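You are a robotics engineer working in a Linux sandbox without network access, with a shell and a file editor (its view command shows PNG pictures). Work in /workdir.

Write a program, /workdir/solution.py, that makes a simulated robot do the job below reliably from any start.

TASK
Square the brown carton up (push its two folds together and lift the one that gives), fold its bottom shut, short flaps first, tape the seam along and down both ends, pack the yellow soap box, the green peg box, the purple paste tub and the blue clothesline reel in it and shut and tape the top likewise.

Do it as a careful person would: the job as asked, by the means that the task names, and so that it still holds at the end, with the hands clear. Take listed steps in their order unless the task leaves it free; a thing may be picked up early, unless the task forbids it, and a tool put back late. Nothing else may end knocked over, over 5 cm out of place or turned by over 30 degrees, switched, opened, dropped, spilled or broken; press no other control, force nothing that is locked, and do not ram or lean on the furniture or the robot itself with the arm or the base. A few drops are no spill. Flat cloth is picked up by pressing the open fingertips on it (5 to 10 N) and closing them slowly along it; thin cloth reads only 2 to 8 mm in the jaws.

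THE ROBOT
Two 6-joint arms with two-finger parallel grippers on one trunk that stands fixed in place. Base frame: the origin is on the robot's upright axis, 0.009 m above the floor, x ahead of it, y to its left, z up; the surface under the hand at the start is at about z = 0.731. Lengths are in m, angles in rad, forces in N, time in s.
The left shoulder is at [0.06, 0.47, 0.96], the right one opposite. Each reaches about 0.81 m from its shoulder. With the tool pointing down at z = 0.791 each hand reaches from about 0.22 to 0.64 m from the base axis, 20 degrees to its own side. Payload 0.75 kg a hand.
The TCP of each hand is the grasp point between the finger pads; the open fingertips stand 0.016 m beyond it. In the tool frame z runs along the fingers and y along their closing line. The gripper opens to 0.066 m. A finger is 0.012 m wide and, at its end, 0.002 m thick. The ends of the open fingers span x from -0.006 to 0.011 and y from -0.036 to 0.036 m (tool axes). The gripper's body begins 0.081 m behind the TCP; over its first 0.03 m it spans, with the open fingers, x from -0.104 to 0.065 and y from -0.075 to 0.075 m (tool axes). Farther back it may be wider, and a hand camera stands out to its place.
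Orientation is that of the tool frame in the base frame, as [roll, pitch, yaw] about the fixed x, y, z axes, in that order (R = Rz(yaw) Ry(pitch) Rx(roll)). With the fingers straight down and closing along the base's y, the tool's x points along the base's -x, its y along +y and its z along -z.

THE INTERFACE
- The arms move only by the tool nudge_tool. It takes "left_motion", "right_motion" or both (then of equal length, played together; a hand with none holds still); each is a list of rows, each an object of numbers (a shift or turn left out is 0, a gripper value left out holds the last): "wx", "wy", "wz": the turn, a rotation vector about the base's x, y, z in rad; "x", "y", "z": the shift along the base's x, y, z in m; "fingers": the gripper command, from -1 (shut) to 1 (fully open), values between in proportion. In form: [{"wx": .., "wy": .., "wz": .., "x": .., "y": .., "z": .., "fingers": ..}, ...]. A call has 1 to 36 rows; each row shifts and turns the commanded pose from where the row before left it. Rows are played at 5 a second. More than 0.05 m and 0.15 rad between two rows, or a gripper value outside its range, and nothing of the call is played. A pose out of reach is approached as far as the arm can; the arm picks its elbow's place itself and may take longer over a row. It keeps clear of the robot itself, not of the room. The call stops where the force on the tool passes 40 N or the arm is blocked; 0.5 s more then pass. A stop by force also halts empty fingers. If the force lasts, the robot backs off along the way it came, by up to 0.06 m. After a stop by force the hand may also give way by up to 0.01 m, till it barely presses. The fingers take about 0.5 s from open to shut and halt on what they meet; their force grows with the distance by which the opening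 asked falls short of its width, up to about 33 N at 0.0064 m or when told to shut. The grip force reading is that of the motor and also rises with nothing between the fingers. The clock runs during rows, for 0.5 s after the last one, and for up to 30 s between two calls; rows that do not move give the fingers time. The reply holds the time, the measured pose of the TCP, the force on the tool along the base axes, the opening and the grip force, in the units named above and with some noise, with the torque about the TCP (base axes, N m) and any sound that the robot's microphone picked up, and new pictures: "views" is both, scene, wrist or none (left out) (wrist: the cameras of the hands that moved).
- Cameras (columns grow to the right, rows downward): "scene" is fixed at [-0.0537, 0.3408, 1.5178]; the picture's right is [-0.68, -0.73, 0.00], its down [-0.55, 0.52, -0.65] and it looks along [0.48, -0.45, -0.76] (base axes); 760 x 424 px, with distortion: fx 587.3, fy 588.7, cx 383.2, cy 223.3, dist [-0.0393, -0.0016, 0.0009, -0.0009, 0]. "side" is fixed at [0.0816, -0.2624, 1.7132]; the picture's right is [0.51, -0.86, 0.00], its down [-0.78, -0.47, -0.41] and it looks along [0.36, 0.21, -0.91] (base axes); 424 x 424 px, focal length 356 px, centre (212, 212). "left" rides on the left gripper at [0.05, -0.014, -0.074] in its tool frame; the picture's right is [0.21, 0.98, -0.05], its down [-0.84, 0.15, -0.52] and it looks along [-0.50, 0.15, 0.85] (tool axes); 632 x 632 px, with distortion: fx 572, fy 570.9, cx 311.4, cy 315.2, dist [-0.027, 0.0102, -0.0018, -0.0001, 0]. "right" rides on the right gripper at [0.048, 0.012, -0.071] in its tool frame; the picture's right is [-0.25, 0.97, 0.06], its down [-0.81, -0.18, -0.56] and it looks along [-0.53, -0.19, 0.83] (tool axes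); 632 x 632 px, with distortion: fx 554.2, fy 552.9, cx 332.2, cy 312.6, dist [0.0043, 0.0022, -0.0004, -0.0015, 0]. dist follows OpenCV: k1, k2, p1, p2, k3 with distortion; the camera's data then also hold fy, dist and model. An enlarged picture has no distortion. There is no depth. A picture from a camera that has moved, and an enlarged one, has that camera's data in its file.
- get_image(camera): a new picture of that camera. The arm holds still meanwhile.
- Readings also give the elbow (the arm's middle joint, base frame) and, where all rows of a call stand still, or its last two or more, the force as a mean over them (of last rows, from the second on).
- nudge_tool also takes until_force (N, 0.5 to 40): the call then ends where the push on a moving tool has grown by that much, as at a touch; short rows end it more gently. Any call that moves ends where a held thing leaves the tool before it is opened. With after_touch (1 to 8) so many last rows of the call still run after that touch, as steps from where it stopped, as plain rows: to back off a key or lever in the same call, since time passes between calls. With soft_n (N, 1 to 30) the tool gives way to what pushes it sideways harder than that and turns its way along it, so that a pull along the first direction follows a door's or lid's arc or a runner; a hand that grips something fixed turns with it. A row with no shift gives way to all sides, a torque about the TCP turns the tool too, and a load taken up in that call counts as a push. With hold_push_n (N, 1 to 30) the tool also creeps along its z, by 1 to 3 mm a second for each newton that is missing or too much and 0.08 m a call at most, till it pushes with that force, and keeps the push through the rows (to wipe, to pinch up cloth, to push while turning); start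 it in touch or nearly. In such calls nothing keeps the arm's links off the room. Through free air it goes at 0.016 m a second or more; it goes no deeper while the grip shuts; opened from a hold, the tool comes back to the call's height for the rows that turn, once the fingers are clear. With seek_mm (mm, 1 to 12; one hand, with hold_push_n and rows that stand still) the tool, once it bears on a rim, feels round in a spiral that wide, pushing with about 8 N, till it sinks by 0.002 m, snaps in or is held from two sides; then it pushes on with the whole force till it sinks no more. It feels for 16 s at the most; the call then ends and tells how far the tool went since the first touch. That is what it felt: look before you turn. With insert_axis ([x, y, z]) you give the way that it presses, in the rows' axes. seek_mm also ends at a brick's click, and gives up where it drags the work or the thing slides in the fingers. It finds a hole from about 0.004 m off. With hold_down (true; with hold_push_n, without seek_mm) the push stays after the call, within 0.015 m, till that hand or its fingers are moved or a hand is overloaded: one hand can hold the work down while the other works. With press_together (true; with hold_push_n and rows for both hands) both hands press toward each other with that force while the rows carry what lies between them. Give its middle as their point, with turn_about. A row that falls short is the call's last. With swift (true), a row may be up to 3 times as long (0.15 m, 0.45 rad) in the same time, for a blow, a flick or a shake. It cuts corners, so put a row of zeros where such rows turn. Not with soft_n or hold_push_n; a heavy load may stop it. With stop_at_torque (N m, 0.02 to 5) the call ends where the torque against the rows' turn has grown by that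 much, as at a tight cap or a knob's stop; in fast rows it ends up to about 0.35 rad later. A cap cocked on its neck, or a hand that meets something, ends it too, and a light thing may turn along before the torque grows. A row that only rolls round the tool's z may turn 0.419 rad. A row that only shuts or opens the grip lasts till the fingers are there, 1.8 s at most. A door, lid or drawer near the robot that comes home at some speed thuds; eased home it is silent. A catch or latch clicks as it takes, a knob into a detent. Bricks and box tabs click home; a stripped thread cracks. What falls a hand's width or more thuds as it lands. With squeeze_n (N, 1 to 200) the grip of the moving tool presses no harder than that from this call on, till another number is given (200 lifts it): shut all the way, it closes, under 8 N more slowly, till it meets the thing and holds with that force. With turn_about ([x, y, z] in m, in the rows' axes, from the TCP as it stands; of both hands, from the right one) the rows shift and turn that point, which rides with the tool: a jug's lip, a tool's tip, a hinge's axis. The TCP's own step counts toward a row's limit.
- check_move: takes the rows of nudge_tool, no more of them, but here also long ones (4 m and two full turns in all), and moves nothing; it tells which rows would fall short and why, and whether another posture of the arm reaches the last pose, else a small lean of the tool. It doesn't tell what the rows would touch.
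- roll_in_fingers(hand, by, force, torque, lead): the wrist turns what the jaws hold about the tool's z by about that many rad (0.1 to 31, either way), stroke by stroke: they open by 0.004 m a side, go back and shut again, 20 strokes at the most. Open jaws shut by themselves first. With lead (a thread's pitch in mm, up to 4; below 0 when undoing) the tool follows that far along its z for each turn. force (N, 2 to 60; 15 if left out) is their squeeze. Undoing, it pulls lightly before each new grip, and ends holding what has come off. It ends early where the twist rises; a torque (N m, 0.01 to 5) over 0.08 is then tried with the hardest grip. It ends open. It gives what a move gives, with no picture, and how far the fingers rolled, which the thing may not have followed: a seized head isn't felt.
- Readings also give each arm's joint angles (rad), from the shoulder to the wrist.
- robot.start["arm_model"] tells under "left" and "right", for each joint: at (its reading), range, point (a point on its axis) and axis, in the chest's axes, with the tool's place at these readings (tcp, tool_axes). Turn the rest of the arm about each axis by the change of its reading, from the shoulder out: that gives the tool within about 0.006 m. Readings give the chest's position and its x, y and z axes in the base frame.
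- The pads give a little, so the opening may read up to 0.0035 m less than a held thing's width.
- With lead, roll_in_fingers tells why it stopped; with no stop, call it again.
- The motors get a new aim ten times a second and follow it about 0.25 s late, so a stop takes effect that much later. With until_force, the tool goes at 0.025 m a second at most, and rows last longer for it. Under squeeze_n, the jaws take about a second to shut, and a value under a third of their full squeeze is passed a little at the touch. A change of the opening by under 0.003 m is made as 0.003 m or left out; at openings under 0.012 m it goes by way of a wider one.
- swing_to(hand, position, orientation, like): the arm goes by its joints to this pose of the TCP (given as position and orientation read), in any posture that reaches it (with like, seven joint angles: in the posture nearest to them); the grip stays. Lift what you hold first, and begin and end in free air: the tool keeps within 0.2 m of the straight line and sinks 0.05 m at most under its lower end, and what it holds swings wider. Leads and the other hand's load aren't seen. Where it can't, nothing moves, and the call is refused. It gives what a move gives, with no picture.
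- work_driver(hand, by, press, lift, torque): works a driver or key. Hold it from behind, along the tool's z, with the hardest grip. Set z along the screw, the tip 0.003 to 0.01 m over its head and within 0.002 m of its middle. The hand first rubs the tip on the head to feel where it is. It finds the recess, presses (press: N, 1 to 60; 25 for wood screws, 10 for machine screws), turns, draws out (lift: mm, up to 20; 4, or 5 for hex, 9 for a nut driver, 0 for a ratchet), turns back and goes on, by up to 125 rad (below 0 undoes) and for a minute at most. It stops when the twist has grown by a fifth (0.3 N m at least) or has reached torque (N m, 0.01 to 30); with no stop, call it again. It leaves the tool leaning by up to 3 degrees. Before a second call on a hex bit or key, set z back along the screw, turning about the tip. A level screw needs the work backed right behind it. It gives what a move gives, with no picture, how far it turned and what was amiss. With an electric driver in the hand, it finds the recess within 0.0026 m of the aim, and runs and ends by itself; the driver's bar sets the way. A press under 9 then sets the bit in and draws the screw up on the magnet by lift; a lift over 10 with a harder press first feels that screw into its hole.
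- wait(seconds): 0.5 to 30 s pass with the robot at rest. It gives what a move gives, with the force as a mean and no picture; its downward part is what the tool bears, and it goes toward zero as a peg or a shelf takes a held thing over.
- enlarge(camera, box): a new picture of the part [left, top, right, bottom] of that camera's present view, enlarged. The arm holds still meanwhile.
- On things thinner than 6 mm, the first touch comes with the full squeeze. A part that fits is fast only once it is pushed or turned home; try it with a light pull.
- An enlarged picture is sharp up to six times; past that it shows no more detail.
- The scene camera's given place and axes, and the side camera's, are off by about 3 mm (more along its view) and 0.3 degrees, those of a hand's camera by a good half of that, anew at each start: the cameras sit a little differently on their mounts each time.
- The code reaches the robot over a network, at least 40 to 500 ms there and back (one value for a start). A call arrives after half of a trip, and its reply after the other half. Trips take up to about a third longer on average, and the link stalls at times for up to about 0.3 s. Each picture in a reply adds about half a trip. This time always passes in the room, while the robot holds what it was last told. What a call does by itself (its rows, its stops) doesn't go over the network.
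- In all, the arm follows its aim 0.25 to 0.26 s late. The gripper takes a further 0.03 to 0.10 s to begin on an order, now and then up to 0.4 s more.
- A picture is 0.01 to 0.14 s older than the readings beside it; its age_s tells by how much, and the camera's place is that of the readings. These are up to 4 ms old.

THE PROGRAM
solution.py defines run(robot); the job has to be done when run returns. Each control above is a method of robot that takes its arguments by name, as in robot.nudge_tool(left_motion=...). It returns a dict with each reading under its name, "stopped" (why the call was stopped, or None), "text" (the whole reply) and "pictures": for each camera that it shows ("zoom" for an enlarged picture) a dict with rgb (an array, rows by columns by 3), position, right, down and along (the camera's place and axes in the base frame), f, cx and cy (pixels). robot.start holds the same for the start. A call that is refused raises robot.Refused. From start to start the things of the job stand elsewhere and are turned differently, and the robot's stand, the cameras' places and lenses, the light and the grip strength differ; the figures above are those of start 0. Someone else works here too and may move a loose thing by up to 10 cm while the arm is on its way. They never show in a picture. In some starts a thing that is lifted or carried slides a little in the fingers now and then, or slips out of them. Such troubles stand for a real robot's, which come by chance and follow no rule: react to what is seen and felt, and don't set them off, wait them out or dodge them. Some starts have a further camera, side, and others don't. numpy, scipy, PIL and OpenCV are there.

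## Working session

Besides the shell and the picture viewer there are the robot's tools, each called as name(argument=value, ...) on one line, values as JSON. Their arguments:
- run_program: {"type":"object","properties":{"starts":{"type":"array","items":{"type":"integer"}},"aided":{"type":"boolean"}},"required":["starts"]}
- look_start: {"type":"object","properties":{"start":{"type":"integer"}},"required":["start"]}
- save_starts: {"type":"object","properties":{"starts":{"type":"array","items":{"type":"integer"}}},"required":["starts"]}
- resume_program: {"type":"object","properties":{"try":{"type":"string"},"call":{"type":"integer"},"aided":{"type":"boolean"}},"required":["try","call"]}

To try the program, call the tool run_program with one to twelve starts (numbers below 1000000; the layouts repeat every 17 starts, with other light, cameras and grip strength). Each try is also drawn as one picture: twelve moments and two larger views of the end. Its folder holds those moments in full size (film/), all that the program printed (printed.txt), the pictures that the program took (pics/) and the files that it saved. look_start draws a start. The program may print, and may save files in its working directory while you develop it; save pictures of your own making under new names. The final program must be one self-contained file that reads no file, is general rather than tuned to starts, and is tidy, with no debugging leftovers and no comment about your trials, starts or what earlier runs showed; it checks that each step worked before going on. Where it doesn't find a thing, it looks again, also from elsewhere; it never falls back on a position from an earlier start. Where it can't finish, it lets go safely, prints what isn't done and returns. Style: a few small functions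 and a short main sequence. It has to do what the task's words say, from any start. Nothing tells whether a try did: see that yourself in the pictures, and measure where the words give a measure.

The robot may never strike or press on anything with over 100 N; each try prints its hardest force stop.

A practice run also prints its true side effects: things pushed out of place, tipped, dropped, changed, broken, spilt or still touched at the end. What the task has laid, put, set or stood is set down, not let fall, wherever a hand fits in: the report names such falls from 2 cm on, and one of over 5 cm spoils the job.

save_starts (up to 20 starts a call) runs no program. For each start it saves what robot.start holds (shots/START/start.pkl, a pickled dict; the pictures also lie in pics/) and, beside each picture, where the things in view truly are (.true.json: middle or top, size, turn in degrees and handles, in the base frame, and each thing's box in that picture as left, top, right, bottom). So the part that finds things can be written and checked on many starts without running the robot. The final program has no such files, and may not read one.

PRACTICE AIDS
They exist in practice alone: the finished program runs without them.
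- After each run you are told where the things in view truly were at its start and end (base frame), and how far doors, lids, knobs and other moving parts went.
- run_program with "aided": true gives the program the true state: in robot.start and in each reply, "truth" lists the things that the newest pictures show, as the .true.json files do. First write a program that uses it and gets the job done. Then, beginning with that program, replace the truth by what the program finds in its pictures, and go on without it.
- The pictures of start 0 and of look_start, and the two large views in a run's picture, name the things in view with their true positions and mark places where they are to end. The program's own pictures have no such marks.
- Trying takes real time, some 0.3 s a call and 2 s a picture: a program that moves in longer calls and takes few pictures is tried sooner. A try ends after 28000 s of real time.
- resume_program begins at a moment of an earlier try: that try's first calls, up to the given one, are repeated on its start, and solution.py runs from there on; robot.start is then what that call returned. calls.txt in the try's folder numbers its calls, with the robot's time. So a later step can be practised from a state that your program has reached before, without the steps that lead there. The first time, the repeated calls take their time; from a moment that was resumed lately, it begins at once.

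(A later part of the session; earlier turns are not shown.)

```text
truly, at the start (base frame, m): brown carton middle [0.429, -0.085, 0.744], turned -92.0 degrees; yellow soap box middle [0.455, 0.213, 0.772], turned 85.0 degrees; brown carton inside top [0.385, -0.084, 0.831], turned -92.0 degrees; green peg box middle [0.558, 0.206, 0.774], turned -37.0 degrees; purple paste tub middle [0.629, 0.265, 0.774], turned 51.0 degrees; blue clothesline reel middle [0.656, 0.163, 0.774], turned 21.0 degrees; brown carton left bottom flap middle [0.341, -0.047, 0.751], turned to 0.0 degrees (shut 90.0, open 0.0); brown carton front bottom flap middle [0.336, -0.082, 0.744], turned to 0.0 degrees (shut 90.0, open 0.0); brown carton left wall middle [0.431, -0.05, 0.751], turned to 2.0 degrees (shut 90.0, open 0.0); brown carton back bottom flap middle [0.329, -0.252, 0.754], turned to 0.0 degrees (shut 90.0, open 0.0); brown carton back wall middle [0.423, -0.255, 0.754], turned to 178.0 degrees (shut 90.0, open 0.0); brown carton right bottom flap middle [0.332, -0.287, 0.747], turned to -0.0 degrees (shut 90.0, open 0.0); brown carton left top flap middle [0.52, -0.054, 0.751], turned to 0.0 degrees (shut 90.0, open 0.0); brown carton front top flap middle [0.523, -0.089, 0.744], turned to 0.0 degrees (shut 90.0, open 0.0); brown carton right wall middle [0.422, -0.291, 0.747], turned to 2.0 degrees (shut 90.0, open 0.0); brown carton back top flap middle [0.517, -0.259, 0.754], turned to 0.0 degrees (shut 90.0, open 0.0)
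truly, at the end (base frame, m): brown carton middle [0.475, -0.205, 0.795], turned -72.0 degrees; red tape gun middle [0.462, -0.5, 0.771], turned -27.0 degrees; brown carton right wall middle [0.43, -0.35, 0.795], turned to 88.8 degrees (shut 90.0, open 0.0); brown carton left wall middle [0.356, -0.117, 0.795], turned to 88.8 degrees (shut 90.0, open 0.0); brown carton left top flap middle [0.37, -0.158, 0.842], turned to 90.0 degrees (shut 90.0, open 0.0); brown carton right top flap middle [0.416, -0.309, 0.838], turned to 94.2 degrees (shut 90.0, open 0.0); brown carton right bottom flap middle [0.416, -0.309, 0.748], turned to 89.7 degrees (shut 90.0, open 0.0); brown carton back wall middle [0.311, -0.261, 0.795], turned to 91.2 degrees (shut 90.0, open 0.0); brown carton back top flap middle [0.352, -0.248, 0.845], turned to 90.2 degrees (shut 90.0, open 0.0); brown carton back bottom flap middle [0.352, -0.248, 0.744], turned to 90.0 degrees (shut 90.0, open 0.0); brown carton front top flap middle [0.434, -0.219, 0.845], turned to 90.2 degrees (shut 90.0, open 0.0); goods board middle [0.553, 0.207, 0.749], turned -85.0 degrees; brown carton front bottom flap middle [0.434, -0.219, 0.744], turned to 90.0 degrees (shut 90.0, open 0.0)
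truly, parts that move: brown carton left bottom flap turns from 90 (shut) to 0 (open) degrees: 0 at the start, 0 to 101.6 on the way, 89.7 at the end; brown carton front bottom flap turns from 90 (shut) to 0 (open) degrees: 0 at the start, 0 to 90.3 on the way, 90 at the end; brown carton left wall turns from 90 (shut) to 0 (open) degrees: 2 at the start, 2 to 134.7 on the way, 88.8 at the end; brown carton back bottom flap turns from 90 (shut) to 0 (open) degrees: 0 at the start, -12 to 90.3 on the way, 90 at the end; brown carton back wall turns from 90 (shut) to 0 (open) degrees: 178 at the start, 45.3 to 178 on the way, 91.2 at the end; brown carton right bottom flap turns from 90 (shut) to 0 (open) degrees: -0 at the start, -0 to 155.8 on the way, 89.7 at the end; brown carton left top flap turns from 90 (shut) to 0 (open) degrees: 0 at the start, 0 to 101.6 on the way, 90 at the end; brown carton front top flap turns from 90 (shut) to 0 (open) degrees: 0 at the start, -0.4 to 90.3 on the way, 90.2 at the end
!! 491 the peg box is not between the fingers ['pack:183', 'put_in:165', 'hand_over:141', 'pick:76']
!! 638 a thing has slipped out of the fingers ['pack:183', 'put_in:165', 'hand_over:141', 'pick:78', 'move:346', 'play:54', 'play:319']

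start 58: the program ran to its end; ended at 1712 s after 910 calls; force stops 0; side effects: none; picture: runs/122_start58/film.png
truly, at the start (base frame, m): brown carton middle [0.445, -0.163, 0.751], turned -79.0 degrees; yellow soap box middle [0.453, 0.132, 0.78], turned 91.0 degrees; brown carton inside top [0.401, -0.172, 0.838], turned -79.0 degrees; green peg box middle [0.56, 0.113, 0.782], turned -79.0 degrees; purple paste tub middle [0.648, 0.16, 0.782], turned 83.0 degrees; blue clothesline reel middle [0.649, 0.08, 0.781], turned 25.0 degrees; brown carton left bottom flap middle [0.35, -0.146, 0.758], turned to 0.0 degrees (shut 90.0, open 0.0); brown carton front bottom flap middle [0.353, -0.181, 0.751], turned to 0.0 degrees (shut 90.0, open 0.0); brown carton left wall middle [0.438, -0.129, 0.758], turned to 2.0 degrees (shut 90.0, open 0.0); brown carton back bottom flap middle [0.385, -0.348, 0.761], turned to 0.0 degrees (shut 90.0, open 0.0); brown carton back wall middle [0.477, -0.33, 0.761], turned to 178.0 degrees (shut 90.0, open 0.0); brown carton left top flap middle [0.527, -0.112, 0.758], turned to 0.0 degrees (shut 90.0, open 0.0); brown carton front top flap middle [0.537, -0.146, 0.751], turned to 0.0 degrees (shut 90.0, open 0.0); brown carton back top flap middle [0.569, -0.312, 0.761], turned to 0.0 degrees (shut 90.0, open 0.0); carton leaflet middle [0.78, -0.24, 0.882], turned -88.0 degrees
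truly, at the end (base frame, m): brown carton middle [0.468, -0.208, 0.802], turned -72.0 degrees; brown carton right top flap middle [0.409, -0.31, 0.848], turned to 90.9 degrees (shut 90.0, open 0.0); brown carton right wall middle [0.422, -0.351, 0.802], turned to 89.4 degrees (shut 90.0, open 0.0); brown carton back top flap middle [0.344, -0.249, 0.852], turned to 90.2 degrees (shut 90.0, open 0.0); red tape gun middle [0.514, -0.589, 0.778], turned 38.0 degrees; brown carton back wall middle [0.303, -0.262, 0.802], turned to 90.6 degrees (shut 90.0, open 0.0); brown carton right bottom flap middle [0.409, -0.31, 0.755], turned to 89.7 degrees (shut 90.0, open 0.0); brown carton front top flap middle [0.427, -0.221, 0.852], turned to 90.3 degrees (shut 90.0, open 0.0); brown carton left wall middle [0.349, -0.119, 0.802], turned to 89.4 degrees (shut 90.0, open 0.0); brown carton left top flap middle [0.362, -0.16, 0.849], turned to 90.0 degrees (shut 90.0, open 0.0)
truly, parts that move: brown carton left bottom flap turns from 90 (shut) to 0 (open) degrees: 0 at the start, 0 to 102.3 on the way, 89.7 at the end; brown carton front bottom flap turns from 90 (shut) to 0 (open) degrees: 0 at the start, -0.2 to 90.3 on the way, 90 at the end; brown carton left wall turns from 90 (shut) to 0 (open) degrees: 2 at the start, 2 to 135 on the way, 89.4 at the end; brown carton back bottom flap turns from 90 (shut) to 0 (open) degrees: 0 at the start, -11.8 to 90.3 on the way, 90 at the end; brown carton back wall turns from 90 (shut) to 0 (open) degrees: 178 at the start, 45 to 178 on the way, 90.6 at the end; brown carton left top flap turns from 90 (shut) to 0 (open) degrees: 0 at the start, 0 to 101.7 on the way, 90 at the end; brown carton front top flap turns from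 90 (shut) to 0 (open) degrees: 0 at the start, -0.6 to 90.3 on the way, 90.3 at the end; brown carton back top flap turns from 90 (shut) to 0 (open) degrees: 0 at the start, -0.7 to 90.3 on the way, 90.2 at the end

start 59: the program ran to its end; ended at 1910 s after 983 calls; force stops 0; side effects: none; picture: runs/122_start59/film.png
truly, at the start (base frame, m): brown carton middle [0.357, -0.05, 0.742], turned -83.0 degrees; yellow soap box middle [0.432, 0.212, 0.769], turned 99.0 degrees; brown carton inside top [0.313, -0.055, 0.829], turned -83.0 degrees; green peg box middle [0.508, 0.22, 0.771], turned -67.0 degrees; purple paste tub middle [0.353, 0.178, 0.771], turned 96.0 degrees; blue clothesline reel middle [0.348, 0.305, 0.77], turned 179.0 degrees; brown carton left wall middle [0.353, -0.015, 0.749], turned to 2.0 degrees (shut 90.0, open 0.0); brown carton left bottom flap middle [0.264, -0.026, 0.749], turned to 0.0 degrees (shut 90.0, open 0.0); brown carton left top flap middle [0.442, -0.004, 0.749], turned to 0.0 degrees (shut 90.0, open 0.0); brown carton front bottom flap middle [0.264, -0.061, 0.742], turned to 0.0 degrees (shut 90.0, open 0.0); brown carton front top flap middle [0.45, -0.039, 0.742], turned to 0.0 degrees (shut 90.0, open 0.0); goods board middle [0.438, 0.227, 0.746], turned 84.0 degrees; brown carton back wall middle [0.377, -0.218, 0.752], turned to 178.0 degrees (shut 90.0, open 0.0); brown carton back bottom flap middle [0.284, -0.23, 0.752], turned to 0.0 degrees (shut 90.0, open 0.0); brown carton back top flap middle [0.47, -0.207, 0.752], turned to 0.0 degrees (shut 90.0, open 0.0); brown carton right wall middle [0.381, -0.254, 0.745], turned to 2.0 degrees (shut 90.0, open 0.0)
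truly, at the end (base frame, m): brown carton middle [0.465, -0.193, 0.793], turned -74.0 degrees; red tape gun middle [0.446, -0.505, 0.77], turned 23.0 degrees; brown carton right wall middle [0.416, -0.337, 0.793], turned to 87.7 degrees (shut 90.0, open 0.0); brown carton left wall middle [0.349, -0.103, 0.793], turned to 87.7 degrees (shut 90.0, open 0.0); brown carton left top flap middle [0.363, -0.144, 0.84], turned to 89.9 degrees (shut 90.0, open 0.0); brown carton right top flap middle [0.403, -0.296, 0.837], turned to 93.7 degrees (shut 90.0, open 0.0); brown carton right bottom flap middle [0.403, -0.296, 0.746], turned to 89.7 degrees (shut 90.0, open 0.0); brown carton back wall middle [0.3, -0.247, 0.793], turned to 92.3 degrees (shut 90.0, open 0.0); brown carton back top flap middle [0.342, -0.235, 0.843], turned to 90.2 degrees (shut 90.0, open 0.0); goods board middle [0.438, 0.227, 0.746], turned 84.0 degrees; brown carton back bottom flap middle [0.342, -0.235, 0.742], turned to 90.0 degrees (shut 90.0, open 0.0); brown carton front top flap middle [0.424, -0.205, 0.843], turned to 90.2 degrees (shut 90.0, open 0.0); brown carton front bottom flap middle [0.424, -0.205, 0.742], turned to 90.0 degrees (shut 90.0, open 0.0)
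truly, parts that move: brown carton left wall turns from 90 (shut) to 0 (open) degrees: 2 at the start, 2 to 135 on the way, 87.7 at the end; brown carton left bottom flap turns from 90 (shut) to 0 (open) degrees: 0 at the start, 0 to 99.7 on the way, 89.7 at the end; brown carton left top flap turns from 90 (shut) to 0 (open) degrees: 0 at the start, 0 to 101.1 on the way, 89.9 at the end; brown carton front bottom flap turns from 90 (shut) to 0 (open) degrees: 0 at the start, -0.2 to 90.3 on the way, 90 at the end; brown carton front top flap turns from 90 (shut) to 0 (open) degrees: 0 at the start, -0.5 to 90.3 on the way, 90.2 at the end; brown carton back wall turns from 90 (shut) to 0 (open) degrees: 178 at the start, 45 to 178 on the way, 92.3 at the end; brown carton back bottom flap turns from 90 (shut) to 0 (open) degrees: 0 at the start, -11.6 to 90.3 on the way, 90 at the end; brown carton back top flap turns from 90 (shut) to 0 (open) degrees: 0 at the start, -1.3 to 90.3 on the way, 90.2 at the end
!! 540 the peg box is not between the fingers ['pack:183', 'put_in:166', 'pick:76']

start 60: the program ran to its end; ended at 2103 s after 936 calls; force stops 0; side effects: parcel back bottom is still touched; parcel front bottom is still touched; picture: runs/122_start60/film.png
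truly, at the start (base frame, m): brown carton middle [0.383, -0.171, 0.741], turned -106.0 degrees; yellow soap box middle [0.514, 0.088, 0.767], turned 103.0 degrees; brown carton inside top [0.34, -0.158, 0.828], turned -106.0 degrees; green peg box middle [0.41, 0.095, 0.769], turned 127.0 degrees; purple paste tub middle [0.335, 0.171, 0.769], turned 105.0 degrees; blue clothesline reel middle [0.337, 0.067, 0.77], turned 125.0 degrees; goods board middle [0.414, 0.088, 0.745], turned 82.0 degrees; brown carton left bottom flap middle [0.306, -0.112, 0.748], turned to 0.0 degrees (shut 90.0, open 0.0); brown carton left wall middle [0.392, -0.137, 0.748], turned to 2.0 degrees (shut 90.0, open 0.0); brown carton front bottom flap middle [0.293, -0.145, 0.741], turned to 0.0 degrees (shut 90.0, open 0.0); brown carton left top flap middle [0.479, -0.161, 0.748], turned to 0.0 degrees (shut 90.0, open 0.0); brown carton front top flap middle [0.473, -0.196, 0.741], turned to 0.0 degrees (shut 90.0, open 0.0); brown carton back wall middle [0.336, -0.334, 0.751], turned to 178.0 degrees (shut 90.0, open 0.0); brown carton back bottom flap middle [0.246, -0.308, 0.751], turned to 0.0 degrees (shut 90.0, open 0.0); brown carton back top flap middle [0.427, -0.36, 0.751], turned to 0.0 degrees (shut 90.0, open 0.0); brown carton right wall middle [0.327, -0.368, 0.744], turned to 2.0 degrees (shut 90.0, open 0.0)
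truly, at the end (base frame, m): brown carton middle [0.256, -0.266, 0.876], turned -73.0 degrees; yellow soap box middle [0.514, 0.088, 0.767], turned 103.0 degrees; brown carton inside top [0.338, -0.24, 0.92], turned -73.0 degrees; green peg box middle [0.41, 0.095, 0.769], turned 127.0 degrees; purple paste tub middle [0.335, 0.171, 0.769], turned 105.0 degrees; blue clothesline reel middle [0.337, 0.067, 0.77], turned 125.0 degrees; brown carton left bottom flap middle [0.314, -0.169, 0.922], turned to 90.0 degrees (shut 90.0, open 0.0); brown carton left wall middle [0.303, -0.127, 0.876], turned to 87.7 degrees (shut 90.0, open 0.0); brown carton front bottom flap middle [0.297, -0.253, 0.926], turned to 90.3 degrees (shut 90.0, open 0.0); brown carton back bottom flap middle [0.382, -0.234, 0.926], turned to 90.3 degrees (shut 90.0, open 0.0); red tape gun middle [0.721, -0.636, 0.785], turned -15.0 degrees; brown carton right bottom flap middle [0.364, -0.318, 0.92], turned to 93.4 degrees (shut 90.0, open 0.0); brown carton front top flap middle [0.256, -0.266, 0.782], turned to 1.1 degrees (shut 90.0, open 0.0); brown carton right wall middle [0.376, -0.36, 0.876], turned to 87.7 degrees (shut 90.0, open 0.0); brown carton right top flap middle [0.375, -0.36, 0.786], turned to 0.0 degrees (shut 90.0, open 0.0); carton leaflet middle [0.681, -0.28, 0.872], turned -94.0 degrees
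truly, parts that move: brown carton left bottom flap turns from 90 (shut) to 0 (open) degrees: 0 at the start, 0 to 102.8 on the way, 90 at the end; brown carton left wall turns from 90 (shut) to 0 (open) degrees: 2 at the start, 2 to 133.1 on the way, 87.7 at the end; brown carton front bottom flap turns from 90 (shut) to 0 (open) degrees: 0 at the start, 0 to 90.3 on the way, 90.3 at the end; brown carton left top flap turns from 90 (shut) to 0 (open) degrees: 0 at the start, 0 to 0 on the way, 0 at the end; brown carton front top flap turns from 90 (shut) to 0 (open) degrees: 0 at the start, -0.5 to 1.9 on the way, 1.1 at the end; brown carton back wall turns from 90 (shut) to 0 (open) degrees: 178 at the start, 46.9 to 178 on the way, 92.3 at the end; brown carton back bottom flap turns from 90 (shut) to 0 (open) degrees: 0 at the start, -11.3 to 90.3 on the way, 90.3 at the end; brown carton back top flap turns from 90 (shut) to 0 (open) degrees: 0 at the start, -0.4 to 2.1 on the way, 0.4 at the end
!! 307 a thing has slipped out of the fingers ['tape_bottom:554', 'tape:450', 'tape_seam:391', 'follow:373', 'move:346', 'play:54', 'play:319']
!! 464 the gun lies where it cannot be taken ['tape_bottom:554', 'tape:446', 'take_gun:291', 'right_gun:273']
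!! 617 the gun lies where it cannot be taken ['tape_bottom:554', 'tape:446', 'take_gun:291', 'right_gun:273']
!! 771 the gun lies where it cannot be taken ['tape_bottom:554', 'tape:446', 'take_gun:291', 'right_gun:273']
!! 935 the gun lies where it cannot be taken ['tape_bottom:554', 'tape:446', 'take_gun:291', 'right_gun:273']
FAILED 936 taping the bottom

start 61: the program ran to its end; ended at 1868 s after 956 calls; force stops 1, the hardest at 40 N; side effects: none; picture: runs/122_start61/film.png
truly, at the start (base frame, m): brown carton middle [0.373, -0.131, 0.745], turned -88.0 degrees; yellow soap box middle [0.299, 0.107, 0.773], turned 97.0 degrees; brown carton inside top [0.329, -0.133, 0.832], turned -88.0 degrees; green peg box middle [0.377, 0.131, 0.775], turned 104.0 degrees; purple paste tub middle [0.476, 0.108, 0.773], turned -38.0 degrees; blue clothesline reel middle [0.441, 0.171, 0.773], turned 173.0 degrees; goods board middle [0.392, 0.115, 0.749], turned -82.0 degrees; brown carton back wall middle [0.381, -0.301, 0.755], turned to 178.0 degrees (shut 90.0, open 0.0); brown carton left wall middle [0.372, -0.096, 0.752], turned to 2.0 degrees (shut 90.0, open 0.0); brown carton back bottom flap middle [0.287, -0.305, 0.755], turned to 0.0 degrees (shut 90.0, open 0.0); brown carton front bottom flap middle [0.28, -0.135, 0.745], turned to 0.0 degrees (shut 90.0, open 0.0); brown carton left bottom flap middle [0.282, -0.1, 0.752], turned to 0.0 degrees (shut 90.0, open 0.0); brown carton right wall middle [0.382, -0.336, 0.748], turned to 2.0 degrees (shut 90.0, open 0.0); brown carton back top flap middle [0.474, -0.297, 0.755], turned to 0.0 degrees (shut 90.0, open 0.0); brown carton front top flap middle [0.467, -0.127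, 0.745], turned to 0.0 degrees (shut 90.0, open 0.0); brown carton left top flap middle [0.462, -0.092, 0.752], turned to 0.0 degrees (shut 90.0, open 0.0)
truly, at the end (base frame, m): brown carton middle [0.479, -0.184, 0.796], turned -71.0 degrees; red tape gun middle [0.448, -0.598, 0.772], turned 24.0 degrees; goods board middle [0.392, 0.115, 0.749], turned -82.0 degrees; brown carton right wall middle [0.436, -0.33, 0.796], turned to 88.4 degrees (shut 90.0, open 0.0); brown carton left wall middle [0.358, -0.099, 0.796], turned to 88.4 degrees (shut 90.0, open 0.0); brown carton left top flap middle [0.373, -0.139, 0.843], turned to 90.0 degrees (shut 90.0, open 0.0); brown carton right top flap middle [0.421, -0.289, 0.84], turned to 93.5 degrees (shut 90.0, open 0.0); brown carton right bottom flap middle [0.421, -0.289, 0.749], turned to 89.7 degrees (shut 90.0, open 0.0); brown carton back wall middle [0.316, -0.244, 0.796], turned to 91.6 degrees (shut 90.0, open 0.0); brown carton back top flap middle [0.356, -0.23, 0.846], turned to 90.2 degrees (shut 90.0, open 0.0); brown carton back bottom flap middle [0.356, -0.23, 0.745], turned to 90.0 degrees (shut 90.0, open 0.0); brown carton front top flap middle [0.438, -0.198, 0.846], turned to 90.2 degrees (shut 90.0, open 0.0); brown carton front bottom flap middle [0.438, -0.198, 0.745], turned to 90.0 degrees (shut 90.0, open 0.0)
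truly, parts that move: brown carton back wall turns from 90 (shut) to 0 (open) degrees: 178 at the start, 45 to 178 on the way, 91.6 at the end; brown carton left wall turns from 90 (shut) to 0 (open) degrees: 2 at the start, 2 to 135 on the way, 88.4 at the end; brown carton back bottom flap turns from 90 (shut) to 0 (open) degrees: 0 at the start, -11.3 to 90.3 on the way, 90 at the end; brown carton front bottom flap turns from 90 (shut) to 0 (open) degrees: 0 at the start, 0 to 90.3 on the way, 90 at the end; brown carton left bottom flap turns from 90 (shut) to 0 (open) degrees: 0 at the start, 0 to 102.7 on the way, 89.7 at the end; brown carton right wall turns from 90 (shut) to 0 (open) degrees: 2 at the start, 2 to 135 on the way, 88.4 at the end; brown carton back top flap turns from 90 (shut) to 0 (open) degrees: 0 at the start, -0.6 to 90.3 on the way, 90.2 at the end; brown carton front top flap turns from 90 (shut) to 0 (open) degrees: 0 at the start, -0.7 to 90.3 on the way, 90.2 at the end

start 62: the program ran to its end; ended at 1723 s after 942 calls; force stops 0; side effects: none; picture: runs/122_start62/film.png
truly, at the start (base frame, m): brown carton middle [0.413, -0.245, 0.739], turned -103.0 degrees; yellow soap box middle [0.559, -0.01, 0.767], turned -66.0 degrees; brown carton inside top [0.369, -0.235, 0.826], turned -103.0 degrees; green peg box middle [0.476, -0.008, 0.769], turned 117.0 degrees; purple paste tub middle [0.393, -0.045, 0.769], turned 87.0 degrees; blue clothesline reel middle [0.398, 0.056, 0.767], turned 97.0 degrees; brown carton left wall middle [0.42, -0.21, 0.746], turned to 2.0 degrees (shut 90.0, open 0.0); brown carton back wall middle [0.375, -0.411, 0.749], turned to 178.0 degrees (shut 90.0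, open 0.0); brown carton front top flap middle [0.504, -0.265, 0.739], turned to 0.0 degrees (shut 90.0, open 0.0); brown carton left top flap middle [0.508, -0.23, 0.746], turned to 0.0 degrees (shut 90.0, open 0.0); brown carton back top flap middle [0.467, -0.431, 0.749], turned to 0.0 degrees (shut 90.0, open 0.0); brown carton front bottom flap middle [0.321, -0.224, 0.739], turned to 0.0 degrees (shut 90.0, open 0.0); brown carton left bottom flap middle [0.333, -0.191, 0.746], turned to 0.0 degrees (shut 90.0, open 0.0); brown carton back bottom flap middle [0.284, -0.39, 0.749], turned to 0.0 degrees (shut 90.0, open 0.0); carton leaflet middle [0.749, -0.251, 0.87], turned -101.0 degrees; goods board middle [0.476, -0.012, 0.744], turned 80.0 degrees
truly, at the end (base frame, m): brown carton middle [0.421, -0.228, 0.79], turned -80.0 degrees; brown carton left wall middle [0.314, -0.125, 0.79], turned to 89.2 degrees (shut 90.0, open 0.0); brown carton right top flap middle [0.349, -0.322, 0.832], turned to 95.4 degrees (shut 90.0, open 0.0); brown carton right wall middle [0.357, -0.365, 0.79], turned to 89.2 degrees (shut 90.0, open 0.0); brown carton left top flap middle [0.322, -0.167, 0.836], turned to 90.0 degrees (shut 90.0, open 0.0); brown carton back top flap middle [0.293, -0.254, 0.84], turned to 90.2 degrees (shut 90.0, open 0.0); brown carton back wall middle [0.25, -0.261, 0.789], turned to 90.8 degrees (shut 90.0, open 0.0); brown carton front top flap middle [0.378, -0.236, 0.84], turned to 90.3 degrees (shut 90.0, open 0.0); brown carton right bottom flap middle [0.349, -0.322, 0.743], turned to 89.7 degrees (shut 90.0, open 0.0); red tape gun middle [0.441, -0.681, 0.766], turned -51.0 degrees; goods board middle [0.476, -0.012, 0.744],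 turned 80.0 degrees
truly, parts that move: brown carton left wall turns from 90 (shut) to 0 (open) degrees: 2 at the start, 2 to 133.6 on the way, 89.2 at the end; brown carton back wall turns from 90 (shut) to 0 (open) degrees: 178 at the start, 46.4 to 178 on the way, 90.8 at the end; brown carton front top flap turns from 90 (shut) to 0 (open) degrees: 0 at the start, -0.1 to 90.3 on the way, 90.3 at the end; brown carton left top flap turns from 90 (shut) to 0 (open) degrees: 0 at the start, 0 to 99.2 on the way, 90 at the end; brown carton back top flap turns from 90 (shut) to 0 (open) degrees: 0 at the start, -0.3 to 90.3 on the way, 90.2 at the end; brown carton front bottom flap turns from 90 (shut) to 0 (open) degrees: 0 at the start, 0 to 90.3 on the way, 90 at the end; brown carton left bottom flap turns from 90 (shut) to 0 (open) degrees: 0 at the start, -0.2 to 102.2 on the way, 89.7 at the end; brown carton back bottom flap turns from 90 (shut) to 0 (open) degrees: 0 at the start, -12 to 90.3 on the way, 90 at the end

start 63: the program ran to its end; ended at 2377 s after 1269 calls; force stops 0; side effects: none; picture: runs/122_start63/film.png
truly, at the start (base frame, m): yellow soap box middle [0.288, 0.004, 0.764], turned 83.0 degrees; brown carton inside top [0.267, -0.285, 0.824], turned -88.0 degrees; green peg box middle [0.378, 0.013, 0.765], turned -18.0 degrees; purple paste tub middle [0.483, 0.053, 0.765], turned 143.0 degrees; blue clothesline reel middle [0.474, -0.037, 0.766], turned 122.0 degrees; carton leaflet middle [0.598, -0.42, 0.868], turned -89.0 degrees; brown carton back top flap middle [0.412, -0.449, 0.747], turned to 0.0 degrees (shut 90.0, open 0.0); brown carton back wall middle [0.318, -0.453, 0.747],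 turned to 178.0 degrees (shut 90.0, open 0.0); brown carton front top flap middle [0.405, -0.279, 0.737], turned to 0.0 degrees (shut 90.0, open 0.0); brown carton left top flap middle [0.4, -0.245, 0.744], turned to 0.0 degrees (shut 90.0, open 0.0); brown carton left wall middle [0.31, -0.248, 0.744], turned to 2.0 degrees (shut 90.0, open 0.0); brown carton back bottom flap middle [0.225, -0.457, 0.747], turned to 0.0 degrees (shut 90.0, open 0.0); brown carton front bottom flap middle [0.218, -0.287, 0.737], turned to 0.0 degrees (shut 90.0, open 0.0); brown carton left bottom flap middle [0.22, -0.252, 0.744], turned to 0.0 degrees (shut 90.0, open 0.0); red tape gun middle [0.262, -0.662, 0.765], turned 5.0 degrees
truly, at the end (base frame, m): brown carton middle [0.419, -0.231, 0.788], turned -76.0 degrees; red tape gun middle [0.268, -0.66, 0.765], turned 5.0 degrees; goods board middle [0.382, 0.019, 0.742], turned -91.0 degrees; brown carton left wall middle [0.307, -0.136, 0.788], turned to 87.9 degrees (shut 90.0, open 0.0); brown carton left top flap middle [0.319, -0.178, 0.835], turned to 90.0 degrees (shut 90.0, open 0.0); brown carton back top flap middle [0.294, -0.268, 0.839], turned to 90.2 degrees (shut 90.0, open 0.0); brown carton front top flap middle [0.377, -0.241, 0.839], turned to 90.3 degrees (shut 90.0, open 0.0); brown carton right wall middle [0.364, -0.373, 0.788], turned to 87.9 degrees (shut 90.0, open 0.0); brown carton right top flap middle [0.353, -0.331, 0.834], turned to 91.7 degrees (shut 90.0, open 0.0); brown carton back wall middle [0.252, -0.278, 0.788], turned to 92.1 degrees (shut 90.0, open 0.0); brown carton back bottom flap middle [0.294, -0.268, 0.737], turned to 90.0 degrees (shut 90.0, open 0.0); brown carton right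 bottom flap middle [0.353, -0.331, 0.741], turned to 89.7 degrees (shut 90.0, open 0.0)
truly, parts that move: brown carton back top flap turns from 90 (shut) to 0 (open) degrees: 0 at the start, -2.9 to 90.3 on the way, 90.2 at the end; brown carton back wall turns from 90 (shut) to 0 (open) degrees: 178 at the start, 46.3 to 178 on the way, 92.1 at the end; brown carton front top flap turns from 90 (shut) to 0 (open) degrees: 0 at the start, -0.1 to 90.3 on the way, 90.3 at the end; brown carton left top flap turns from 90 (shut) to 0 (open) degrees: 0 at the start, -0.6 to 102.2 on the way, 90 at the end; brown carton left wall turns from 90 (shut) to 0 (open) degrees: 2 at the start, 2 to 133.7 on the way, 87.9 at the end; brown carton back bottom flap turns from 90 (shut) to 0 (open) degrees: 0 at the start, -11.3 to 90.3 on the way, 90 at the end; brown carton front bottom flap turns from 90 (shut) to 0 (open) degrees: 0 at the start, -0.2 to 90.3 on the way, 90 at the end; brown carton left bottom flap turns from 90 (shut) to 0 (open) degrees: 0 at the start, 0 to 97.4 on the way, 89.7 at the end
!! 355 the carton does not stay square ['square_up:164']

start 64: the program ran to its end; ended at 2280 s after 1224 calls; force stops 1, the hardest at 40 N; side effects: none; picture: runs/122_start64/film.png
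truly, at the start (base frame, m): brown carton middle [0.332, -0.087, 0.745], turned -82.0 degrees; yellow soap box middle [0.321, 0.119, 0.772], turned -57.0 degrees; brown carton inside top [0.287, -0.093, 0.831], turned -82.0 degrees; green peg box middle [0.42, 0.136, 0.774], turned 101.0 degrees; purple paste tub middle [0.482, 0.2, 0.775], turned 125.0 degrees; blue clothesline reel middle [0.491, 0.125, 0.774], turned 16.0 degrees; brown carton left bottom flap middle [0.238, -0.065, 0.751], turned to 0.0 degrees (shut 90.0, open 0.0); brown carton front bottom flap middle [0.239, -0.1, 0.745], turned to 0.0 degrees (shut 90.0, open 0.0); brown carton left wall middle [0.327, -0.052, 0.751], turned to 2.0 degrees (shut 90.0, open 0.0); brown carton back bottom flap middle [0.263, -0.268, 0.754], turned to 0.0 degrees (shut 90.0, open 0.0); brown carton back wall middle [0.356, -0.255, 0.754], turned to 178.0 degrees (shut 90.0, open 0.0); brown carton left top flap middle [0.416, -0.039, 0.751], turned to 0.0 degrees (shut 90.0, open 0.0); goods board middle [0.413, 0.154, 0.749], turned -78.0 degrees; brown carton front top flap middle [0.424, -0.073, 0.745], turned to 0.0 degrees (shut 90.0, open 0.0); brown carton right bottom flap middle [0.272, -0.303, 0.748], turned to -0.0 degrees (shut 90.0, open 0.0); brown carton right wall middle [0.361, -0.29, 0.748], turned to 2.0 degrees (shut 90.0, open 0.0)
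truly, at the end (base frame, m): brown carton middle [0.495, -0.221, 0.795], turned -78.0 degrees; red tape gun middle [0.422, -0.529, 0.772], turned -55.0 degrees; brown carton right wall middle [0.437, -0.362, 0.795], turned to 87.8 degrees (shut 90.0, open 0.0); brown carton right top flap middle [0.426, -0.32, 0.84], turned to 92.6 degrees (shut 90.0, open 0.0); goods board middle [0.413, 0.154, 0.749], turned -78.0 degrees; brown carton right bottom flap middle [0.426, -0.32, 0.748], turned to 89.7 degrees (shut 90.0, open 0.0); brown carton left wall middle [0.385, -0.124, 0.795], turned to 87.8 degrees (shut 90.0, open 0.0); brown carton back wall middle [0.327, -0.264, 0.795], turned to 92.2 degrees (shut 90.0, open 0.0); brown carton back top flap middle [0.369, -0.255, 0.846], turned to 90.2 degrees (shut 90.0, open 0.0); brown carton left top flap middle [0.396, -0.165, 0.842], turned to 90.0 degrees (shut 90.0, open 0.0); brown carton back bottom flap middle [0.369, -0.255, 0.745], turned to 90.0 degrees (shut 90.0, open 0.0); brown carton front top flap middle [0.453, -0.23, 0.846], turned to 90.3 degrees (shut 90.0, open 0.0); brown carton front bottom flap middle [0.453, -0.23, 0.745], turned to 90.0 degrees (shut 90.0, open 0.0)
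truly, parts that move: brown carton left bottom flap turns from 90 (shut) to 0 (open) degrees: 0 at the start, 0 to 102.3 on the way, 89.7 at the end; brown carton front bottom flap turns from 90 (shut) to 0 (open) degrees: 0 at the start, -0.1 to 90.3 on the way, 90 at the end; brown carton left wall turns from 90 (shut) to 0 (open) degrees: 2 at the start, 2 to 135 on the way, 87.8 at the end; brown carton back bottom flap turns from 90 (shut) to 0 (open) degrees: 0 at the start, -8.9 to 90.3 on the way, 90 at the end; brown carton back wall turns from 90 (shut) to 0 (open) degrees: 178 at the start, 45 to 178 on the way, 92.2 at the end; brown carton left top flap turns from 90 (shut) to 0 (open) degrees: 0 at the start, 0 to 101.4 on the way, 90 at the end; brown carton front top flap turns from 90 (shut) to 0 (open) degrees: 0 at the start, -0.3 to 90.3 on the way, 90.3 at the end; brown carton right bottom flap turns from 90 (shut) to 0 (open) degrees: -0 at the start, -0 to 152.5 on the way, 89.7 at the end
!! 493 the soap box is not between the fingers ['pack:183', 'put_in:166', 'pick:76']
!! 1028 the tape has a gap ['tape_top:558', 'tape:456']

start 1008: the program ran to its end; ended at 1629 s after 832 calls; force stops 0; side effects: none; picture: runs/122_start1008/film.png
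truly, at the start (base frame, m): brown carton middle [0.429, -0.085, 0.744], turned -92.0 degrees; yellow soap box middle [0.455, 0.213, 0.772], turned 85.0 degrees; brown carton inside top [0.385, -0.084, 0.831], turned -92.0 degrees; green peg box middle [0.558, 0.206, 0.774], turned -37.0 degrees; purple paste tub middle [0.629, 0.265, 0.774], turned 51.0 degrees; blue clothesline reel middle [0.656, 0.163, 0.774], turned 21.0 degrees; brown carton left bottom flap middle [0.341, -0.047, 0.751], turned to 0.0 degrees (shut 90.0, open 0.0); brown carton front bottom flap middle [0.336, -0.082, 0.744], turned to 0.0 degrees (shut 90.0, open 0.0); brown carton left wall middle [0.431, -0.05, 0.751], turned to 2.0 degrees (shut 90.0, open 0.0); brown carton back bottom flap middle [0.329, -0.252, 0.754], turned to 0.0 degrees (shut 90.0, open 0.0); brown carton back wall middle [0.423, -0.255, 0.754], turned to 178.0 degrees (shut 90.0, open 0.0); brown carton right bottom flap middle [0.332, -0.287, 0.747], turned to -0.0 degrees (shut 90.0, open 0.0); brown carton left top flap middle [0.52, -0.054, 0.751], turned to 0.0 degrees (shut 90.0, open 0.0); brown carton front top flap middle [0.523, -0.089, 0.744], turned to 0.0 degrees (shut 90.0, open 0.0); brown carton right wall middle [0.422, -0.291, 0.747], turned to 2.0 degrees (shut 90.0, open 0.0); brown carton back top flap middle [0.517, -0.259, 0.754], turned to 0.0 degrees (shut 90.0, open 0.0)
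truly, at the end (base frame, m): brown carton middle [0.476, -0.196, 0.795], turned -73.0 degrees; yellow soap box middle [0.329, -0.172, 0.766], turned 109.0 degrees; green peg box middle [0.413, -0.153, 0.768], turned 103.0 degrees; purple paste tub middle [0.44, -0.224, 0.766], turned 34.0 degrees; blue clothesline reel middle [0.354, -0.247, 0.766], turned 110.0 degrees; red tape gun middle [0.466, -0.5, 0.771], turned -27.0 degrees; brown carton right wall middle [0.428, -0.339, 0.795], turned to 88.5 degrees (shut 90.0, open 0.0); brown carton left wall middle [0.358, -0.106, 0.795], turned to 88.5 degrees (shut 90.0, open 0.0); brown carton left top flap middle [0.372, -0.147, 0.842], turned to 90.0 degrees (shut 90.0, open 0.0); brown carton right top flap middle [0.415, -0.298, 0.84], turned to 92.0 degrees (shut 90.0, open 0.0); brown carton right bottom flap middle [0.415, -0.298, 0.748], turned to 89.7 degrees (shut 90.0, open 0.0); brown carton back wall middle [0.311, -0.25, 0.795], turned to 91.5 degrees (shut 90.0, open 0.0); brown carton back top flap middle [0.352, -0.237, 0.845], turned to 90.2 degrees (shut 90.0, open 0.0); brown carton left bottom flap middle [0.372, -0.147, 0.748], turned to 89.7 degrees (shut 90.0, open 0.0); brown carton back bottom flap middle [0.352, -0.237, 0.744], turned to 90.0 degrees (shut 90.0, open 0.0); brown carton front top flap middle [0.435, -0.208, 0.845], turned to 90.3 degrees (shut 90.0, open 0.0)
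truly, parts that move: brown carton left bottom flap turns from 90 (shut) to 0 (open) degrees: 0 at the start, 0 to 101.6 on the way, 89.7 at the end; brown carton front bottom flap turns from 90 (shut) to 0 (open) degrees: 0 at the start, 0 to 90.3 on the way, 90 at the end; brown carton left wall turns from 90 (shut) to 0 (open) degrees: 2 at the start, 2 to 135 on the way, 88.5 at the end; brown carton back bottom flap turns from 90 (shut) to 0 (open) degrees: 0 at the start, -10.6 to 90.3 on the way, 90 at the end; brown carton back wall turns from 90 (shut) to 0 (open) degrees: 178 at the start, 45 to 178 on the way, 91.5 at the end; brown carton right bottom flap turns from 90 (shut) to 0 (open) degrees: -0 at the start, -0 to 152.8 on the way, 89.7 at the end; brown carton left top flap turns from 90 (shut) to 0 (open) degrees: 0 at the start, -0.1 to 100.8 on the way, 90 at the end; brown carton front top flap turns from 90 (shut) to 0 (open) degrees: 0 at the start, -0.7 to 90.3 on the way, 90.3 at the end
```

```bash
cd /workdir && dev/l 122_start60 286 470 | cut -c1-200 | head -60
```

```text
288 carton q0.97 (343 -243)17 err (4 0 0) r(0 0 -1) -2/-2 89/90 90/90 89/90 95/94
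r 6N-4t1    292 roller (3 -134 -38) true (1 -139 -42) e128 sw-3 ln1 a31 tw1 rl0 w22.0 F[ 4.3  7.  -2.3]
r 5N-2t1    296 roller (2 -132 -7) true (2 -138 -10) e129 sw-3 ln1 a31 tw1 rl-1 w22.0 F[ 5.  6. -2.]
r, snap, rip    301 carton q0.80 (344 -243)17 err (4 0 2) r(0 0 0) -2/-2 89/90 90/90 87/90 95/94
305 held(40 -1 1)a40 w25 gun q0.17 (393 -417)-164 err (6 -43 96)(93 -140 69)
r / stopped in row 5 (right hand): the held thing left the tool
!! 307 a thing has slipped out of the fingers ['tape_bottom:554', 'tape:450', 'tape_seam:391', 'follow:373', 'move:346', 'play:54', 'play:319']
[311] snap    place gun [ 349. -587.] -50 2.0 [0.  0.4 0.9]
314 carton q0.98 (343 -243)16 err (3 0 1) r(0 0 -1) -2/-2 89/90 90/90 88/90 95/94
reach 2.8
321 found 0.92 up[ 0. -1.] gun q0.92 (482 -583)129 err (102 -213 -325)(259 -543 -125)
326 found 0.84 up[1. 0.] gun q0.84 (485 -583)34 err (105 -213 -330)(275 -524 -61)
costs 4.298377506136242 0.8038357552877418
place gun [ 552. -538.] -56 0 [0]
332 gun q0.90 (490 -583)34 err (1 -2 4)(0 -3 4)
345 gun q0.84 (513 -567)55 err (3 -1 3)(2 -3 3)
351 found 0.79 up[1. 0.] gun q0.79 (509 -570)55 err (-1 -4 10)(-2 -6 10)
356 found 0.83 up[1. 0.] gun q0.83 (509 -569)55 err (-1 -3 10)(-2 -5 10)
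costs 3.661773154887808 0.836652466200592
place gun [ 554. -504.] -35 1.6 [1.6]
362 gun q0.85 (512 -569)55 err (2 -3 5)(0 -5 5)
375 gun q0.82 (525 -547)73 err (3 -2 4)(3 -4 4)
381 found 0.87 up[1. 0.] gun q0.87 (522 -547)74 err (0 -2 10)(0 -3 10)
386 found 0.86 up[1. 0.] gun q0.86 (520 -549)74 err (-2 -4 10)(-2 -5 10)
costs 4.834420143326673 1.1533320208468183
place gun [ 498. -626.] -16 2 [0]
392 gun q0.75 (520 -549)74 err (-2 -4 10)(-1 -5 10)
405 gun q0.80 (519 -578)53 err (0 -3 7)(-2 -3 7)
411 found 0.88 up[1. 0.] gun q0.88 (517 -578)53 err (-2 -3 9)(-4 -3 9)
416 found 0.86 up[1. 0.] gun q0.86 (517 -579)53 err (-2 -4 10)(-3 -3 10)
costs 3.741095102542219 0.8349490509716924
place gun [ 469. -643.] -37 2 [0]
422 gun q0.86 (518 -578)52 err (-1 -3 8)(-4 -5 8)
434 gun q0.93 (501 -601)28 err (-1 -3 7)(-8 -7 7)
440 found 0.87 up[1. 0.] gun q0.87 (500 -601)29 err (-2 -3 11)(-4 -4 10)
445 found 0.89 up[1. 0.] gun q0.89 (497 -601)30 err (-5 -3 7)(-4 -2 7)
costs 4.18453275965219 0.8071673669208297
place gun [ 567. -561.] -60 0 [0]
451 gun q0.89 (503 -600)30 err (1 -2 5)(1 -1 4)
464 gun q0.85 (527 -586)51 err (3 -2 4)(1 -3 3)
!! 464 the gun lies where it cannot be taken ['tape_bottom:554', 'tape:446', 'take_gun:291', 'right_gun:273']
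place gun [ 349. -587.] -50 2.2 [0.  0.6 0.9]
468 carton q0.99 (343 -243)17 err (4 0 0) r(0 0 -1) -2/-2 88/90 90/90 88/90 95/94
reach 2.9
```

```bash
cd /workdir && dev/l 122_start64 935 1030 | cut -c1-260 | head -40; grep -h -E "pushed|16N|^ +[0-9]+ 40 " runs/122_start63/log.txt | sed -E 's/^felt (\[[^]]*\] \[[^]]*\]).*(   +[0-9]+ pushed)/\1\2/' | cut -c1-170
```

```text
940 carton q0.94 (399 -210)15 err (-2 -1 0) r(0 0 -1) 3/2 86/90 89/90 85/90 93/93
944 held(38 -2 -15)a22 w25 gun q0.81 (432 -273)-178 err (-4 0 -2)(-3 -1 -2)
6N6t0 9N7t0 3N22t0 4N20t0 5N18t0 5N17t0 5N17t0    953 roller (-3 104 -3) true (-83 57 20) e75 sw-3 ln24 a-4 tw0 rl-4 w19.5 F[ 2.8  1.2 -3.1]
959 held(41 0 -20)a38 w20 gun q0.66 (367 -142)-158 err (1 1 3)(-3 -2 2)
962 carton q0.99 (399 -210)15 err (-2 -1 -1) r(0 0 0) 3/2 87/90 89/90 84/90 93/93
4N-5t0    971 roller (-7 137 -18) true (-2 136 -20) e37 sw2 ln-2 a39 tw-4 rl-3 w19.5 F[ 1.9 -1.7  1.5]
6N-4t0 r 5N-4t0 r, snap, rip 4N-1t0    976 roller (-5 134 -54) true (-10 136 -59) e40 sw-4 ln-4 a35 tw-5 rl-9 w20.2 F[ 2.7 -3.1 -2.9]
[980] snap    983 held(37 -2 -23)a36 w20 gun q0.71 (354 -36)-169 err (-1 0 -2)(-4 1 -2)
989 held(40 0 -20)a38 w19 gun q0.70 (421 -558)-54 err (-4 5 2)(-6 -6 3)
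997 gun q0.85 (348 -464)-53 err (-1 -2 0)(-3 -2 0)
1004 carton q0.98 (400 -212)15 err (-2 -1 -1) r(0 0 0) 3/2 89/90 90/90 89/90 93/93
tint 50 49 50 49 19 0 0 0 0 0 0 0 0 0 0 0 0 1 2 0 0 4 1 70 68
1014 carton q0.99 (400 -213)15 err (-3 -2 0) r(0 0 0) 3/2 90/90 90/90 89/90 93/93
tint 50 49 50 49 19 0 0 0 0 0 0 0 0 0 0 0 0 1 2 2 0 4 1 70 68
1024 carton q1.00 (400 -212)15 err (-3 -1 -2) r(0 0 0) 2/2 89/90 90/90 86/90 92/93
tint 53 49 52 50 19 2 2 2 2 2 1 0 0 0 1 0 0 1 2 2 1 5 1 70 68
!! 1028 the tape has a gap ['tape_top:558', 'tape:456']
[7.335] [6.932]   133 pushed (310 -364 743) y20 t(90 -0) -88 0 0 0 nan lag (0 -0 -0) (3 0 3)
   137 16N (307 -357 761) y20 t(87 -3) -83 1 0 0 nan lag (-0 2 2) (3 -4 1)
   139 40 (308 -367 743) y19 t(90 -0) -88 -1 0 -0 nan lag (-2 11 -13) (3 -20 8)
   230 pushed (313 -350 743) y12 t(90 -0) -88 -1 0 0 nan lag (0 0 0) (2 -0 4)
   234 16N (313 -350 743) y12 t(90 -0) -88 -1 0 0 nan lag (-10 8 -1) (2 -26 -3)
   236 40 (321 -368 743) y12 t(90 -0) -88 -1 0 0 nan lag (-12 10 -4) (6 -22 5)
[4.875] [4.899]   333 pushed (339 -360 743) y8 t(90 -0) -88 -1 0 0 nan lag (-1 -0 -1) (5 -1 2)
   337 16N (340 -360 744) y9 t(90 0) -88 -1 0 0 nan lag (2 9 -3) (2 -26 0)
   339 40 (340 -360 743) y9 t(90 -0) -88 -1 0 0 nan lag (3 14 -17) (8 -22 8)
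[4.273] [5.397]   403 pushed (334 -330 743) y3 t(90 -0) -88 -1 0 0 nan lag (2 1 1) (6 -1 3)
   407 16N (340 -331 743) y7 t(90 -0) -88 -0 0 0 nan lag (8 14 -7) (4 -21 -1)
   409 40 (340 -331 743) y7 t(90 -0) -88 -0 0 0 nan lag (7 17 -16) (10 -19 7)
[3.945] [5.285]   460 pushed (343 -329 743) y2 t(90 -0) -88 -0 0 0 nan lag (3 2 -1) (0 1 -0)
   464 16N (343 -323 761) y2 t(85 -5) -88 -0 0 -0 nan lag (6 4 2) (3 -5 0)
   466 40 (345 -315 794) y2 t(75 -15) -88 -0 0 -0 nan lag (5 2 2) (2 16 4)
```

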